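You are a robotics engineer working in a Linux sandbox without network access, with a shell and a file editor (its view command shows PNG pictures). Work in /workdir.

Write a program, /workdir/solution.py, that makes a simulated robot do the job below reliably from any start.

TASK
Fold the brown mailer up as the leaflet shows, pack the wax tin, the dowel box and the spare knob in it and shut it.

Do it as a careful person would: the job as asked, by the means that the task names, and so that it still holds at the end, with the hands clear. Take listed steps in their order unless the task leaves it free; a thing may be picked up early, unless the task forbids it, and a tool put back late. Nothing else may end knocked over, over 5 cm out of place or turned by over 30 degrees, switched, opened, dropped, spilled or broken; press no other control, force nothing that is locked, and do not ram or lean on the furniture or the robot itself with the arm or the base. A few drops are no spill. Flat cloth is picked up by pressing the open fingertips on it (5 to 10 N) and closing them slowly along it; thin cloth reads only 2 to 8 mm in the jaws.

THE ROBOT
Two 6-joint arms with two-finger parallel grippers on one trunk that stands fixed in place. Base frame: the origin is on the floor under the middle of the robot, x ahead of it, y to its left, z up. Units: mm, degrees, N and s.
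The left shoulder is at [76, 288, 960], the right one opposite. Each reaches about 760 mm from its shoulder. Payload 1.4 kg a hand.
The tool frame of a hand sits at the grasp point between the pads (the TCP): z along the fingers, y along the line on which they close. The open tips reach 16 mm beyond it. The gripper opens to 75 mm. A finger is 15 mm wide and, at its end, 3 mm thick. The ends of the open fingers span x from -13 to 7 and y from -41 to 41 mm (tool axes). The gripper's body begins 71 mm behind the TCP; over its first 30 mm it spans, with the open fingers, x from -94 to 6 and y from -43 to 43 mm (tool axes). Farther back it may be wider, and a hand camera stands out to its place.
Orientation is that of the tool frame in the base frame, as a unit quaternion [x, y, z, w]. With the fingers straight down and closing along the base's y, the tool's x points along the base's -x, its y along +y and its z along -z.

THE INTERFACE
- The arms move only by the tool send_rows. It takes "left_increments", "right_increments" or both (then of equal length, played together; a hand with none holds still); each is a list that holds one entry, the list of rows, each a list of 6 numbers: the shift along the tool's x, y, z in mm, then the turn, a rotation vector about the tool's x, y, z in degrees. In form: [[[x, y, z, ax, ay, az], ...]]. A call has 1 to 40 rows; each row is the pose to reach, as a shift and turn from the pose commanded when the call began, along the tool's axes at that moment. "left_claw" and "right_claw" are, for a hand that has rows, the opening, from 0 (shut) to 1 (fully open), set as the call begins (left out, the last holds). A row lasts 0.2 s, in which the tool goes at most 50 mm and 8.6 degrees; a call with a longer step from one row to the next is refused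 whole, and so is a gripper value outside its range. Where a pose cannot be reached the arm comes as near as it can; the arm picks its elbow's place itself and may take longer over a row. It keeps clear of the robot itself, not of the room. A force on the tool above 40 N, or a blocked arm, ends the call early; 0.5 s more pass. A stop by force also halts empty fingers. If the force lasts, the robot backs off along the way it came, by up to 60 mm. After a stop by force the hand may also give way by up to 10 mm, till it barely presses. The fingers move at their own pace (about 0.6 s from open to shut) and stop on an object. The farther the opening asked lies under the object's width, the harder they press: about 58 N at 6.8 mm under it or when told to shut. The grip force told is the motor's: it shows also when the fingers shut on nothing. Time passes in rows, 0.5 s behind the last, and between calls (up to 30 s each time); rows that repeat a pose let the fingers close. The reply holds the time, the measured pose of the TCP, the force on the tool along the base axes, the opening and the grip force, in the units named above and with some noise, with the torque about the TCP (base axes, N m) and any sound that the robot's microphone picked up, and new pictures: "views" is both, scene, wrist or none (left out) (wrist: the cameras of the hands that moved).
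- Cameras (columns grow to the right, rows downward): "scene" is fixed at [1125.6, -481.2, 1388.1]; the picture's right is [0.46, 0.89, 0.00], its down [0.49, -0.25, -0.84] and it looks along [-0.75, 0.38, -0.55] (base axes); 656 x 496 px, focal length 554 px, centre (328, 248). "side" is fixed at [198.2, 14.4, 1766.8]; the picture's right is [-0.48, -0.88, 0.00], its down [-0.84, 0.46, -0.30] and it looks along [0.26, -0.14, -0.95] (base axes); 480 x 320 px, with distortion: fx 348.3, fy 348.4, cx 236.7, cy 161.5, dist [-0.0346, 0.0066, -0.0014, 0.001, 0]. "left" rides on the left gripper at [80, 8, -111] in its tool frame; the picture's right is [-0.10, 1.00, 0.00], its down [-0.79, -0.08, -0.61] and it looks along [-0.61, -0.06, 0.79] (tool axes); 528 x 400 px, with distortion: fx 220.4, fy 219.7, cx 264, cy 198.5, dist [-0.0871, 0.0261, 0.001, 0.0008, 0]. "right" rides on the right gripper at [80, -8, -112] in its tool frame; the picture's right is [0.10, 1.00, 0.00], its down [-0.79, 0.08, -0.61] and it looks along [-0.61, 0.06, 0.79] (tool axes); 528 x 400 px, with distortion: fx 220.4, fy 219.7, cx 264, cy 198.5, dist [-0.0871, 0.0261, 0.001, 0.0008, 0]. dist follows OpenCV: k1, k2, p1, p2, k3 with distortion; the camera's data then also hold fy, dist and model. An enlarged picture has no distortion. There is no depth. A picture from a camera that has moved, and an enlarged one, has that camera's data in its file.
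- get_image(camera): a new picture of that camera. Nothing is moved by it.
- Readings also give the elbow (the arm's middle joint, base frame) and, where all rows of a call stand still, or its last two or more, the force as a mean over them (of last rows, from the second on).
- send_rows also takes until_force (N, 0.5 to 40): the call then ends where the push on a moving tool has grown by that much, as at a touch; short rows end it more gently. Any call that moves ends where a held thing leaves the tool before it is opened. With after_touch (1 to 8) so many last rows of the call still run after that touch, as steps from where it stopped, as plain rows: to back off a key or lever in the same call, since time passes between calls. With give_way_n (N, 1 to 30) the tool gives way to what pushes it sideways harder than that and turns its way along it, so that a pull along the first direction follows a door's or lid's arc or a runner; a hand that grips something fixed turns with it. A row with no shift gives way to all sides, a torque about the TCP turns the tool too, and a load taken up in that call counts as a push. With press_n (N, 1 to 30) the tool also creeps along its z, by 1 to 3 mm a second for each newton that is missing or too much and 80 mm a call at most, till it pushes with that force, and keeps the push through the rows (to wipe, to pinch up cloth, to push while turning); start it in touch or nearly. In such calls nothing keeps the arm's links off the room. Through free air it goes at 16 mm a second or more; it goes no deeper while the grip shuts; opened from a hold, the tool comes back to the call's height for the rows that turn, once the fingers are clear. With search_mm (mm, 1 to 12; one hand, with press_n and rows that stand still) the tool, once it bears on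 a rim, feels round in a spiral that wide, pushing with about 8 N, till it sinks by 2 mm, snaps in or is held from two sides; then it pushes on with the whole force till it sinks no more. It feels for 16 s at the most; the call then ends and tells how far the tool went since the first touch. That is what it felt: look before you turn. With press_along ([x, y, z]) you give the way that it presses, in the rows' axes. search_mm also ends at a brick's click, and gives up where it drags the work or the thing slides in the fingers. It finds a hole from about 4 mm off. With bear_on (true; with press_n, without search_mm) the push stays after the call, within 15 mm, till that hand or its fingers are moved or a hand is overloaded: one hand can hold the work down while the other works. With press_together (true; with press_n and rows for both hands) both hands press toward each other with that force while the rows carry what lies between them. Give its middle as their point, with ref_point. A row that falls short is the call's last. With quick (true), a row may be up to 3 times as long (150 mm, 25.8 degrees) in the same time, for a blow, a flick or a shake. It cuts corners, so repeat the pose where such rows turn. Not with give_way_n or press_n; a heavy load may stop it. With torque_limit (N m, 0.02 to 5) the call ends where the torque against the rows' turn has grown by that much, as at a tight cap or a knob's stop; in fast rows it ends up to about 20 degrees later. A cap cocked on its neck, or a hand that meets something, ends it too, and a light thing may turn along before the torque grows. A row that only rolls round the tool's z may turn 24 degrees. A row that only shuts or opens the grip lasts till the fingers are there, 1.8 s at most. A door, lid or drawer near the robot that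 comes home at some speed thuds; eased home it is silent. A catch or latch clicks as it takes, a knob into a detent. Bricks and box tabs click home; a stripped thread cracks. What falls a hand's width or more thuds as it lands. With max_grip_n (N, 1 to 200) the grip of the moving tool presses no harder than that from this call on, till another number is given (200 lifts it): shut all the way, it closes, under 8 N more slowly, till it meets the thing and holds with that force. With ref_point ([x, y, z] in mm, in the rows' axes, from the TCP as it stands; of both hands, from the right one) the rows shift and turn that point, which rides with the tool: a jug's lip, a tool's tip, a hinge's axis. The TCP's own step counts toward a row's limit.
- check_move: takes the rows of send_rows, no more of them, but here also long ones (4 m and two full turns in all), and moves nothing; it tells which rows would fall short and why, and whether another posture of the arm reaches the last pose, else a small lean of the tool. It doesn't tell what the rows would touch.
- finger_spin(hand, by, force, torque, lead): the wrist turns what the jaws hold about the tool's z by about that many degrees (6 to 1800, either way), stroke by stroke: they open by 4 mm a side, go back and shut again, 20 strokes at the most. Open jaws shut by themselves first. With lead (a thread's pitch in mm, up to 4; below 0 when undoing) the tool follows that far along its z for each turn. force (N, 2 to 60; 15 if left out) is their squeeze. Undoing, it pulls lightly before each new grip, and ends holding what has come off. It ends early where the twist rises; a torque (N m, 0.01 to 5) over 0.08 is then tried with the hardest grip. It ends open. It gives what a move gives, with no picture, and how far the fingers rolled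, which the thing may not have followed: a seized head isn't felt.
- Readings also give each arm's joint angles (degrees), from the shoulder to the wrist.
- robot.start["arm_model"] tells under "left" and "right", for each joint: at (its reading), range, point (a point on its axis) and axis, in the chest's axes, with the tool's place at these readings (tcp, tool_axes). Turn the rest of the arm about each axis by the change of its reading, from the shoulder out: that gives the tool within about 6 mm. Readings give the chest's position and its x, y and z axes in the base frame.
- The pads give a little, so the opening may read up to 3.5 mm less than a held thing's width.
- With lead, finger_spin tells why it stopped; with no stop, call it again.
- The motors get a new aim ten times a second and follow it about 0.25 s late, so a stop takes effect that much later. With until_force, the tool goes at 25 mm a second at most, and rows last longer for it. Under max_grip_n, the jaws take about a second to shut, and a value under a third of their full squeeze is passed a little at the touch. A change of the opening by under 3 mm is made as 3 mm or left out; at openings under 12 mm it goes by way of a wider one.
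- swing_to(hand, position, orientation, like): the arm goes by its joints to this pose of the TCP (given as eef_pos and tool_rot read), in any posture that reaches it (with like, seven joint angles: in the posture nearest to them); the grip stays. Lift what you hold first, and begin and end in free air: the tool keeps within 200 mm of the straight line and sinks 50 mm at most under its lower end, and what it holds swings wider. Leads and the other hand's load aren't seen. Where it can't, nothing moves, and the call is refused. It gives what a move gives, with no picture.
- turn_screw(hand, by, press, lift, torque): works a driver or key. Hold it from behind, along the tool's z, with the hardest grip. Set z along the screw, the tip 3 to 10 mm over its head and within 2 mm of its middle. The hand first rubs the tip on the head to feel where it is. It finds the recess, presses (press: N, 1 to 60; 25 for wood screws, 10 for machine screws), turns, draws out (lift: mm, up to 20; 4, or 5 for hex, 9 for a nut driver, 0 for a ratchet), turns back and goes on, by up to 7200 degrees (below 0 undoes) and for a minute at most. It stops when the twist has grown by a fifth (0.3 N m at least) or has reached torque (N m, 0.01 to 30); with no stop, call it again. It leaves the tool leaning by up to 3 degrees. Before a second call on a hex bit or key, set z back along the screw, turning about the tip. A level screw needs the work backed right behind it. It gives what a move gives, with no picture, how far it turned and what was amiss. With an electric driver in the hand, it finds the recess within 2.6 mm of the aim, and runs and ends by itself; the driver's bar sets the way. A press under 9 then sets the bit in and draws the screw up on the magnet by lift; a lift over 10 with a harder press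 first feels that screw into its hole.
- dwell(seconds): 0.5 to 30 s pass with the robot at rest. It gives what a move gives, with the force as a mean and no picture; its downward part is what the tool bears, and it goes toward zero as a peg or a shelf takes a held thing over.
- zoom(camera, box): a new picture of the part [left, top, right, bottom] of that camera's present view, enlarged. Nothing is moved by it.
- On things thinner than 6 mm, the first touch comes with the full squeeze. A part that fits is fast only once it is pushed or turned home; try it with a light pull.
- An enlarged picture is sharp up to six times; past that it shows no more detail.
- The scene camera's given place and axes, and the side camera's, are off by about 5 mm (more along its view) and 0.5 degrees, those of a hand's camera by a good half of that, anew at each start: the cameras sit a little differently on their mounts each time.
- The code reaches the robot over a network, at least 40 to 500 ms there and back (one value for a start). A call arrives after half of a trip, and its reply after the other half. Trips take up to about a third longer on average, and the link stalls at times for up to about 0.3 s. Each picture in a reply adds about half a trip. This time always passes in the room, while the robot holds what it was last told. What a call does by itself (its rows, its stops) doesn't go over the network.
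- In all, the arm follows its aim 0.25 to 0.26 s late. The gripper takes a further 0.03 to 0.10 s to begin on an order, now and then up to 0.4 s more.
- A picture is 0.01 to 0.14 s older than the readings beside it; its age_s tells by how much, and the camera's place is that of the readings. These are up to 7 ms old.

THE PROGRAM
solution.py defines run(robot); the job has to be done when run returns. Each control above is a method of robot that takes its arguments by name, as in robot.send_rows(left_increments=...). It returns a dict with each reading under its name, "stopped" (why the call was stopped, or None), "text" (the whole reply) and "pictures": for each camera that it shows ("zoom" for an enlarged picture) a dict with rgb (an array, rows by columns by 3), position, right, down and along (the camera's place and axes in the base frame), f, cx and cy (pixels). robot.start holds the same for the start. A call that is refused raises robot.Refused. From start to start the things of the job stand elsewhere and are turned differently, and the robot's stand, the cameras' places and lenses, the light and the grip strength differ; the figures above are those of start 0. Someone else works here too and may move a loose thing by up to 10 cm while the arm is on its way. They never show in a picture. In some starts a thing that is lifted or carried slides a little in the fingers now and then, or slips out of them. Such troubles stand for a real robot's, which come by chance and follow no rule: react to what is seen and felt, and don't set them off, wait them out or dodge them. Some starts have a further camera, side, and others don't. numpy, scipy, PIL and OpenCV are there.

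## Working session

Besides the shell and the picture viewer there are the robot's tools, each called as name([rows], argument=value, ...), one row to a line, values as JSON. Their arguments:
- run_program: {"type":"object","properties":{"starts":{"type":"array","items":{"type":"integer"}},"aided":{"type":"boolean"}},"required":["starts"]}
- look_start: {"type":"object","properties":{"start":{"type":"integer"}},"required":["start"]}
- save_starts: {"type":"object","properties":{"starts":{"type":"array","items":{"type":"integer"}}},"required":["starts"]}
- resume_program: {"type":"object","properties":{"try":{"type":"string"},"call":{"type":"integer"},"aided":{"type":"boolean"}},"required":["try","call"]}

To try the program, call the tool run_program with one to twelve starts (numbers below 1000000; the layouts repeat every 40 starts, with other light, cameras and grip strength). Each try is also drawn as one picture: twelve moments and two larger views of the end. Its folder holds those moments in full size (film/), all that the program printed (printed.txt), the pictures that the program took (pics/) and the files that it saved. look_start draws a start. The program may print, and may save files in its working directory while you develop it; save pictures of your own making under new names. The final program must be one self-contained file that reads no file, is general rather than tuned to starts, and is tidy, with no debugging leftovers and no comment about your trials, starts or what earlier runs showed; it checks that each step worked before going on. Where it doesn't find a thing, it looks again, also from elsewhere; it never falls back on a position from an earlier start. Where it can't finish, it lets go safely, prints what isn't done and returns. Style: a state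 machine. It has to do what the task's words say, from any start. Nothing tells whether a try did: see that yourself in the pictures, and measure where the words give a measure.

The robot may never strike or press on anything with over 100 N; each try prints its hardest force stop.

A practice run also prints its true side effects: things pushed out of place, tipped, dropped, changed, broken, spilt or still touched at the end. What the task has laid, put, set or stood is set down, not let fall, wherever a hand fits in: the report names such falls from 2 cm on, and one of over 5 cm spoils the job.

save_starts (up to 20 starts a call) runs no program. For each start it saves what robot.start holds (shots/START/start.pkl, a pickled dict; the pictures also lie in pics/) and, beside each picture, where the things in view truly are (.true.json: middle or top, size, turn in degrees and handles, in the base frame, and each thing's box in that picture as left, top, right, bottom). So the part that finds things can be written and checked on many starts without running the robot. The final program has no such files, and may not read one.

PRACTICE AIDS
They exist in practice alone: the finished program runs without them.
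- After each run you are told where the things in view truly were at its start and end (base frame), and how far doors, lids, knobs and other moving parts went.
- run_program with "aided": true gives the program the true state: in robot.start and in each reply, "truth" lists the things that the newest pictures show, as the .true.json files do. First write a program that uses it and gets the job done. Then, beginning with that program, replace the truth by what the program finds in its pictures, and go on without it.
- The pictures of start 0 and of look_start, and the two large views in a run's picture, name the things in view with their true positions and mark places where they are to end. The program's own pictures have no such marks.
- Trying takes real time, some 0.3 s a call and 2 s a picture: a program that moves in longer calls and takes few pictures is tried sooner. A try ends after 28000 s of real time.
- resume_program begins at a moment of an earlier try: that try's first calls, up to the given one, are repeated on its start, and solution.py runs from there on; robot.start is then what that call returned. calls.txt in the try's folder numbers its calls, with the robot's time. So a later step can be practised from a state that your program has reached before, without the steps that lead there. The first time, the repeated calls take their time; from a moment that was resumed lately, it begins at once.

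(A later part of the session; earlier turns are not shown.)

```bash
cd /workdir; ls; wc -l src/*.py dev/*.py
```

```text
dev
pics
runs
shots
solution.py
src
start0
   406 src/10_rig.py
    86 src/20_sight.py
   307 src/22_mailer.py
    79 src/24_things.py
   132 src/26_eyes.py
   537 src/30_steps.py
   498 src/40_job.py
   142 dev/aid.py
    55 dev/cl.py
    14 dev/d1.py
    94 dev/dry.py
     3 dev/exp.py
    72 dev/flat.py
    14 dev/geo.py
    12 dev/h1.py
    22 dev/h2.py
    15 dev/hull.py
    24 dev/kin.py
    13 dev/lay.py
   115 dev/lib0.py
    93 dev/lib1.py
    13 dev/m1.py
    11 dev/m10.py
     8 dev/m11.py
    28 dev/m2.py
     7 dev/m3.py
     7 dev/m4.py
    13 dev/m5.py
    11 dev/m6.py
     5 dev/m7.py
     9 dev/m8.py
     6 dev/m9.py
    22 dev/mk.py
   187 dev/mock.py
    13 dev/mont.py
    24 dev/ortho.py
    30 dev/ov.py
    17 dev/ov2.py
   106 dev/p1.py
    14 dev/p2.py
    86 dev/p3.py
    32 dev/sol.py
     8 dev/st.py
     3 dev/sub.py
    12 dev/survey.py
    11 dev/t.py
    14 dev/t1.py
    17 dev/t10.py
    12 dev/t11.py
    18 dev/t2.py
    24 dev/t3.py
    15 dev/t4.py
    25 dev/t5.py
    19 dev/t6.py
    32 dev/t7.py
     5 dev/t8.py
    23 dev/t9.py
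    10 dev/th.py
    18 dev/v1.py
    21 dev/v2.py
    21 dev/v3.py
     9 dev/v4.py
  3699 total
```

```bash
cd /workdir; cat src/10_rig.py
```

```text
"""Folds a roll-end mailer from its flat blank, packs three things in it and shuts it.

Lengths are in mm, angles in degrees and forces in N. The mailer's own frame has its
origin under the middle of the base, y toward the lid and z up.
"""
import copy
import re
from collections import Counter, namedtuple
from contextlib import suppress
from functools import partial

import cv2
import numpy as np
from scipy.linalg import block_diag
from scipy.ndimage import minimum_filter
from scipy.spatial.distance import cdist
from scipy.spatial.transform import Rotation

X, Y, Z = np.eye(3)
RAD = np.pi / 180
LEFT, RIGHT = HANDS = ('left', 'right')
OTHER = {LEFT: RIGHT, RIGHT: LEFT}
OUTWARD = {LEFT: 1, RIGHT: -1}
TABLE = 740.  # the height of the table's top


class Trouble(Exception):
    """A step did not come out as it should."""


# ------------------------------------------------------------------ geometry

def vec(*parts):
    return np.array(parts, float)


def unit(v):
    return np.asarray(v, float) / np.linalg.norm(v)


def sin(degrees):
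    return np.sin(degrees * RAD)


def cos(degrees):
    return np.cos(degrees * RAD)


def wrap(degrees):
    return (degrees + 180) % 360 - 180


def skew(v):
    return np.array([[0, -v[2], v[1]], [v[2], 0, -v[0]], [-v[1], v[0], 0]], float)


def spin(rotation_vector):
    """The matrix of a rotation vector given in degrees."""
    return cv2.Rodrigues(np.asarray(rotation_vector, float) * RAD)[0]


def turn_of(matrix):
    return Rotation.from_matrix(matrix).as_rotvec(degrees=True)


def upright(camera):
    """The hand with its fingers down and its camera toward that bearing."""
    return spin(camera * Z) @ np.diag([1., -1, -1])


def blend(a, b, share):
    return a[0] + (b[0] - a[0]) * share, a[1] @ spin(turn_of(a[1].T @ b[1]) * share)


class Place:
    """A frame that lies on the table."""

    def __init__(self, x, y, yaw):
        self.origin, self.yaw, self.axes = vec(x, y, TABLE), yaw, spin(yaw * Z)

    def at(self, x, y, z=0.):
        return self.origin + self.axes @ vec(x, y, z)

    def along(self, x, y, z=0.):
        return self.axes @ vec(x, y, z)

    def local(self, points):
        return (points - self.origin) @ self.axes

    def hand(self, lean_x, lean_y, camera):
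        """A hand that leans toward x, then toward y, with its camera toward that bearing."""
        return self.axes @ spin(-lean_y * X) @ spin(lean_x * Y) @ upright(camera)


# ------------------------------------------------------------------ the arms

TIP = vec(0, 0, 16)
OPEN = 75.
JOINTS = [0, 1, 3, 4, 5, 6]
STIFFNESS = vec(450, 400, 400, 11, 11, 11)  # N m per radian
BEAM = vec(-200, -435, 800), vec(165, 435, 860)  # the corners of the beam that bears the arms
SHOULDER = 60  # the radius of a ball that holds it
FINGER_BALLS = np.array([(0, 2, 9, 8), (-12, 4, -14, 15), (-30, 6, -38, 21)])  # x, y, z and radius
HAND_BALLS = np.array([(-20, 20, -76, 32), (-20, -20, -76, 32), (-68, 20, -76, 32), (-68, -20, -76, 32),
                       (-44, 0, -125, 32), (-44, 0, -170, 34), (35, 0, -122, 12), (88, 0, -119, 24)])

# Where a point of the hand is to be, and the force that the hand is to meet there.
Aim = namedtuple('Aim', 'at axes force point', defaults=(np.zeros(3), TIP))


class Arm:
    """One arm's kinematics, and how far the real arm lies from what its motors read."""

    def __init__(self, model, chest):
        self.home = vec(*model['at'])[JOINTS] * RAD
        self.limits = np.array(model['range'])[JOINTS] * RAD
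        self.limits[2, 0] = 30 * RAD  # a straighter elbow spoils the reading of force
        self.pivots = np.array(model['point'])[JOINTS] + chest
        self.shafts = np.array([unit(model['axis'][k]) for k in JOINTS])
        self.skews = [skew(shaft) for shaft in self.shafts]
        self.tcp = vec(*model['tcp']) + chest
        self.tool = Rotation.from_matrix(np.array(model['tool_axes']).T).as_matrix()
        self.errors = np.zeros(24)  # joint zeros, arm mount, sag by joint, camera mount; six of each

    def forward(self, q):
        axes, shift = np.eye(3), np.zeros(3)
        pivots, shafts = np.zeros((2, 6, 3))
        for k, (angle, cross) in enumerate(zip(q - self.home, self.skews)):
            pivots[k], shafts[k] = axes @ self.pivots[k] + shift, axes @ self.shafts[k]
            axes = axes + axes @ (np.sin(angle) * cross + (1 - np.cos(angle)) * cross @ cross)
            shift = pivots[k] - axes @ self.pivots[k]
        tcp = axes @ self.tcp + shift
        return tcp, axes @ self.tool, np.vstack([np.cross(shafts, tcp - pivots).T, shafts.T]), pivots

    def inverse(self, tcp, axes, q=None):
        """The joint angles for a pose, or the nearest to it, and whether they reach it."""
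        if q is None:
            wrist = tcp + axes @ vec(-44, 0, -166) - self.pivots[0]
            bearing = np.arctan2(wrist[1], wrist[0]) / RAD
            roll = wrap(np.arctan2(axes[1, 0], axes[0, 0]) / RAD - bearing - 180)
            q = vec(bearing * self.shafts[0, 2], 30, 90, 55, 90, roll * self.shafts[5, 2]) * RAD
        for _ in range(40):
            now, now_axes, jacobian, _ = self.forward(q)
            miss = np.r_[tcp - now, 200 * RAD * turn_of(axes @ now_axes.T)]
            if np.abs(miss).max() < .02:
                return q, True
            jacobian[3:] *= 200
            change = np.linalg.solve(jacobian.T @ jacobian + 4 * np.eye(6), jacobian.T @ miss)
            q = q + change * min(1, .5 / np.abs(change).max())
        return q, False

    def margin(self, q):
        """The degrees that are left to the nearest limit of a joint."""
        return min((q - self.limits[:, 0]).min(), (self.limits[:, 1] - q).min()) / RAD

    def balls(self, q, width):
        """The middles and radii of balls that hold the fingers, the hand, the wrist and the forearm."""
        (tcp, axes), (_, _, jacobian, pivots) = self.true_pose(q), self.forward(q)
        finger = FINGER_BALLS + (0, width / 2, 0, 0)
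        hand = np.r_[finger, finger * (1, -1, 1, 1), HAND_BALLS]
        motor = tcp + axes @ vec(-44, 0, -166) + 72 * jacobian[3:, 4]
        forearm = np.linspace(pivots[3], pivots[2], 5)
        return np.r_[tcp + hand[:, :3] @ axes.T, [motor], forearm], np.r_[hand[:, 3], [40] * 6]

    def sensitivity(self, q):
        """How the TCP shifts and turns with each of the arm's own errors."""
        tcp, axes, jacobian, pivots = self.forward(q)
        joints = np.vstack([jacobian[:3] * RAD, jacobian[3:]])
        mount = np.eye(6)
        mount[:3, 3:] = -skew(tcp - self.pivots[0]) * RAD
        weight = tcp + axes @ vec(-30, 0, -110)
        load = (jacobian[3:].T * np.cross(weight - pivots, -Z)).sum(1) / 100
        return np.hstack([joints, mount, joints * load])

    def error(self, q):
        error = self.sensitivity(q) @ self.errors[:18]
        return error[:3], spin(error[3:])

    def posture(self, tcp, axes, q=None):
        """What the motors read when the hand truly has this pose, and their margin."""
        shift, twist = self.error(self.inverse(tcp, axes, q)[0])
        q, reached = self.inverse(tcp - shift, twist.T @ axes, q)
        return q, self.margin(q) if reached else -99.

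    def true_pose(self, q):
        (tcp, axes, _, _), (shift, twist) = self.forward(q), self.error(q)
        return tcp + shift, twist @ axes

    def command(self, tcp, axes, force, moment, q):
        """The pose to ask for, so that the hand truly comes to this one against that load."""
        q, margin = self.posture(tcp, axes, q)
        if margin < 0:
            raise Trouble(f'a hand cannot reach {tcp.round()}')
        give = self.forward(q)[2].T @ np.r_[force, moment] / 1000 / STIFFNESS
        return *self.forward(q - give)[:2], q


class Rig:
    """The robot, moved and read in true poses."""

    def __init__(self, robot):
        self.robot, self.reading = robot, robot.start
        chest = vec(*robot.start['chest position'])
        self.arms = {hand: Arm(robot.start['arm_model'][hand], chest) for hand in HANDS}
        self.sent, self.goal = {}, {}
        self.adrift = set()  # the hands whose commanded pose is only known roughly
        self.loaded = set()  # the hands that carry a thing
        self.obstacles = np.zeros((0, 3))  # points of what stands on the table
        self.clicks = 0  # how many have been heard
        self.busy = HANDS  # the hands that moved last
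        for hand in HANDS:
            self.settle(hand)

    def call(self, control, **arguments):
        reply = getattr(self.robot, control)(**arguments)
        if 'left_eef_pos' in reply:
            self.reading = reply
        self.clicks += ''.join(re.findall('heard:.*', reply['text'])).count('click')
        return reply

    def joints(self, hand):
        return vec(*self.reading[hand + '_joint angles'])[JOINTS] * RAD

    def width(self, hand):
        return self.reading[hand + '_gripper_width']

    def force(self, hand):
        return vec(*self.reading[hand + '_force'])

    def read_pose(self, hand, reading=None):
        reading = reading or self.reading
        return vec(*reading[hand + '_eef_pos']), Rotation.from_quat(reading[hand + '_tool_rot']).as_matrix()

    def pose(self, hand):
        tcp, axes = self.read_pose(hand)
        shift, twist = self.arms[hand].error(self.joints(hand))
        return tcp + shift, twist @ axes

    def here(self, hand, point=TIP):
        tcp, axes = self.pose(hand)
        return Aim(tcp + axes @ point, axes, point=point)

    def settle(self, hand):
        """Takes the measured pose as the commanded one, as the robot does after a stop."""
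        self.sent[hand], self.goal[hand] = self.read_pose(hand), self.here(hand)
        self.adrift.add(hand)

    def postures(self, hand, aims, q=None):
        """The joint angles for each of these aims, and the least margin to a joint's limit."""
        postures, least = [], 180
        for aim in aims:
            q, margin = self.arms[hand].posture(aim.at - aim.axes @ aim.point, aim.axes, q)
            postures.append(q)
            least = min(least, margin)
        return postures, least

    def reaches(self, hand, aims):
        return self.postures(hand, aims)[1]

    def room(self, hand, q, width, obstacles):
        """For each of the arm's balls, how far it is from the beam, from its shoulder and from these points."""
        middles, radii = self.arms[hand].balls(q, width)
        room = np.minimum(np.linalg.norm(middles - np.clip(middles, *BEAM), axis=1),
                          np.linalg.norm(middles - self.arms[hand].pivots[1], axis=1) - SHOULDER)
        if len(obstacles):
            room = np.minimum(room, cdist(middles, obstacles).min(1))
        return room - radii

    def line(self, hand, start, end):
        """Aims on the way that the joints take most simply, straightened where the arm can follow."""
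        (first,), _ = self.postures(hand, [start])
        (last,), _ = self.postures(hand, [end])
        count = 2 + int(max(np.linalg.norm(end.at - start.at) / 40, np.abs(last - first).max() / RAD / 12))
        shares = np.linspace(0, 1, count)[1:-1]
        poses = [self.arms[hand].true_pose(first + (last - first) * share) for share in shares]
        curved = [Aim(tcp + axes @ end.point, axes, point=end.point) for tcp, axes in poses]
        straight = [aim._replace(at=start.at + (end.at - start.at) * share) for aim, share in zip(curved, shares)]
        return (straight if self.reaches(hand, straight) > 3 else curved) + [end]

    def route(self, hand, end, width, company=True):
        """The shortest of a few ways to the aim that keeps clear of things, or else the clearest."""
        start, other = self.here(hand, end.point), OTHER[hand]
        width = max(self.width(hand), width or 0)
        middles, radii = self.arms[other].balls(self.joints(other), self.width(other))

        def room(aims):
            postures, margin = self.postures(hand, aims, self.joints(hand) if aims[0] is start else None)
            least = np.inf if margin > 1 else -1000
            for q in postures:
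                own, sizes = self.arms[hand].balls(q, width)
                apart = (cdist(own, middles) - radii - sizes[:, None]).min() if company else np.inf
                least = min(least, self.room(hand, q, width, self.obstacles).min(), apart,
                            (own[:, 2] - sizes).min() - TABLE)
            return least

        def gates(aim):
            shifts = -80 * aim.axes[:, 2], 130 * Z, vec(0, 140 * OUTWARD[hand], 50)
            return [[]] + [[aim._replace(at=aim.at + by)] for by in shifts]

        enough, best = min(22, room([start]), room([end])) - 2, (-np.inf, None)
        choices = [[start, *first, *second, end] for first in gates(start) for second in gates(end)]
        for stops in sorted(choices, key=lambda stops: sum(
                40 + np.linalg.norm(a.at - b.at) for a, b in zip(stops, stops[1:]))):
            way = [aim for a, b in zip(stops, stops[1:]) for aim in self.line(hand, a, b)]
            best = max(best, (room([start] + way), way), key=lambda pair: pair[0])
            if best[0] > enough:
                break
        return best[1]

    def swing(self, hand, aim, width=None, hold=0):
        """Goes to the aim through free air."""
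        self.go(hand, *self.route(hand, aim, width), width=width, step=45, turn=8.2, hold=hold)

    def swing_apart(self, aims):
        """Takes the hands, opened, to aims on their own sides."""
        ways = {hand: self.route(hand, aim, None, len(aims) == 1) for hand, aim in aims.items()}
        self.move(ways, step=45, turn=8.2)
        self.move({hand: [aim] for hand, aim in aims.items()}, dict.fromkeys(aims, OPEN), hold=1, max_grip_n=200)
        for hand in self.adrift & set(aims):
            tcp, axes = self.sent[hand]
            self.call('swing_to', hand=hand, position=tcp.tolist(), like=list(self.reading[hand + '_joint angles']),
                      orientation=Rotation.from_matrix(axes).as_quat().tolist())
            self.adrift.discard(hand)

    def move(self, ways, widths={}, step=30, turn=6, hold=0, **options):
        """Leads each hand through its aims, both in step, and sets the jaws as it begins."""
        legs = max(map(len, ways.values()))
        ways = {hand: [self.goal[hand]] + way + way[-1:] * (legs - len(way)) for hand, way in ways.items()}
        q = {hand: self.joints(hand) for hand in ways}
        rows = []
        for leg in range(legs):
            ends, count = {}, 1
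            for hand, way in ways.items():
                a, b = way[leg:leg + 2]
                start = a.at + a.axes @ (b.point - a.point)
                ends[hand] = (start, a.axes), (b.at, b.axes)
                count = max(count, np.linalg.norm(b.at - start) / step, np.linalg.norm(b.force - a.force) / 7,
                            np.linalg.norm(turn_of(a.axes.T @ b.axes)) / turn)
            for share in np.linspace(0, 1, int(np.ceil(count)) + 1)[1:]:
                rows.append({})
                for hand, way in ways.items():
                    a, b = way[leg:leg + 2]
                    at, axes = blend(*ends[hand], share)
                    force, lever = a.force + (b.force - a.force) * share, axes @ b.point
                    *rows[-1][hand], q[hand] = self.arms[hand].command(
                        at - lever, axes, force, np.cross(lever, force), q[hand])
        self.goal.update({hand: way[-1] for hand, way in ways.items()})
        options.update({hand + '_claw': float(np.clip(width / OPEN, 0, 1)) for hand, width in widths.items()})
        self.play(rows + rows[-1:] * hold, options)

    def subdivide(self, rows):
        """The rows with as many more between them as the limit on a step asks for."""
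        fine = [self.sent]
        for row in rows:
            last = fine[-1]
            count = max(max(np.linalg.norm(pose[0] - last[hand][0]) / 48,
                            np.linalg.norm(turn_of(last[hand][1].T @ pose[1])) / 8.3) for hand, pose in row.items())
            fine += [{hand: blend(last[hand], pose, share) for hand, pose in row.items()}
                     for share in np.linspace(0, 1, int(count) + 2)[1:]]
        return fine[1:]

    def play(self, rows, options):
        """Sends the rows. Card that slides out of loose jaws is no reason to give up."""
        hands = self.busy = list(rows[0])
        while rows:
            rows = self.subdivide(rows)
            part, rows = rows[:40], rows[40:]
            for hand in hands:
                tcp, axes = self.sent[hand]
                options[hand + '_increments'] = [[np.r_[(row[hand][0] - tcp) @ axes,
                                                        turn_of(axes.T @ row[hand][1])].tolist() for row in part]]
            reply = self.call('send_rows', **options)
            self.sent.update(part[-1])
            slid = re.search(r'row (\d+).*left the tool', reply['stopped'] or '')
            if slid and not self.loaded & set(hands):
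                self.sent.update({hand: self.read_pose(hand) for hand in HANDS})
                self.adrift.update(HANDS)
                rows = part[max(0, int(slid[1]) - 1):] + rows
            elif reply['stopped'] or re.search('out of reach|passed its limit', reply['text']):
                for hand in HANDS:
                    self.settle(hand)
                raise Trouble(f'a move was stopped ({reply["stopped"] or "out of reach"})')

    def go(self, hand, *aims, width=None, **options):
        self.move({hand: list(aims) or [self.goal[hand]]}, {} if width is None else {hand: width}, **options)

    def insist(self, hand, way):
        """Adds to the push along that way what the hand lacks to get to its aim, and tells how much that is."""
        aim = self.goal[hand]
        levers = self.arms[hand].forward(self.joints(hand))[2].T @ np.r_[way, np.cross(aim.axes @ aim.point, way)]
        lag = (aim.at - self.here(hand, aim.point).at) @ way
        more = np.clip(1000 * lag / (levers ** 2 / STIFFNESS).sum(), -4, 4)
        self.go(hand, aim._replace(force=aim.force - more * way), hold=1)
        return more

    def grip(self, hand, width, force=200, hold=3):
        self.go(hand, width=width, hold=hold, max_grip_n=force)

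    def dwell(self, seconds):
        self.call('dwell', seconds=seconds)

    def shift(self, hand, by, **options):
        self.go(hand, self.goal[hand]._replace(at=self.goal[hand].at + by, force=np.zeros(3)), **options)

    def park(self, hand):
        self.swing(hand, Aim(vec(260, 470 * OUTWARD[hand], 930), upright(180)))
```

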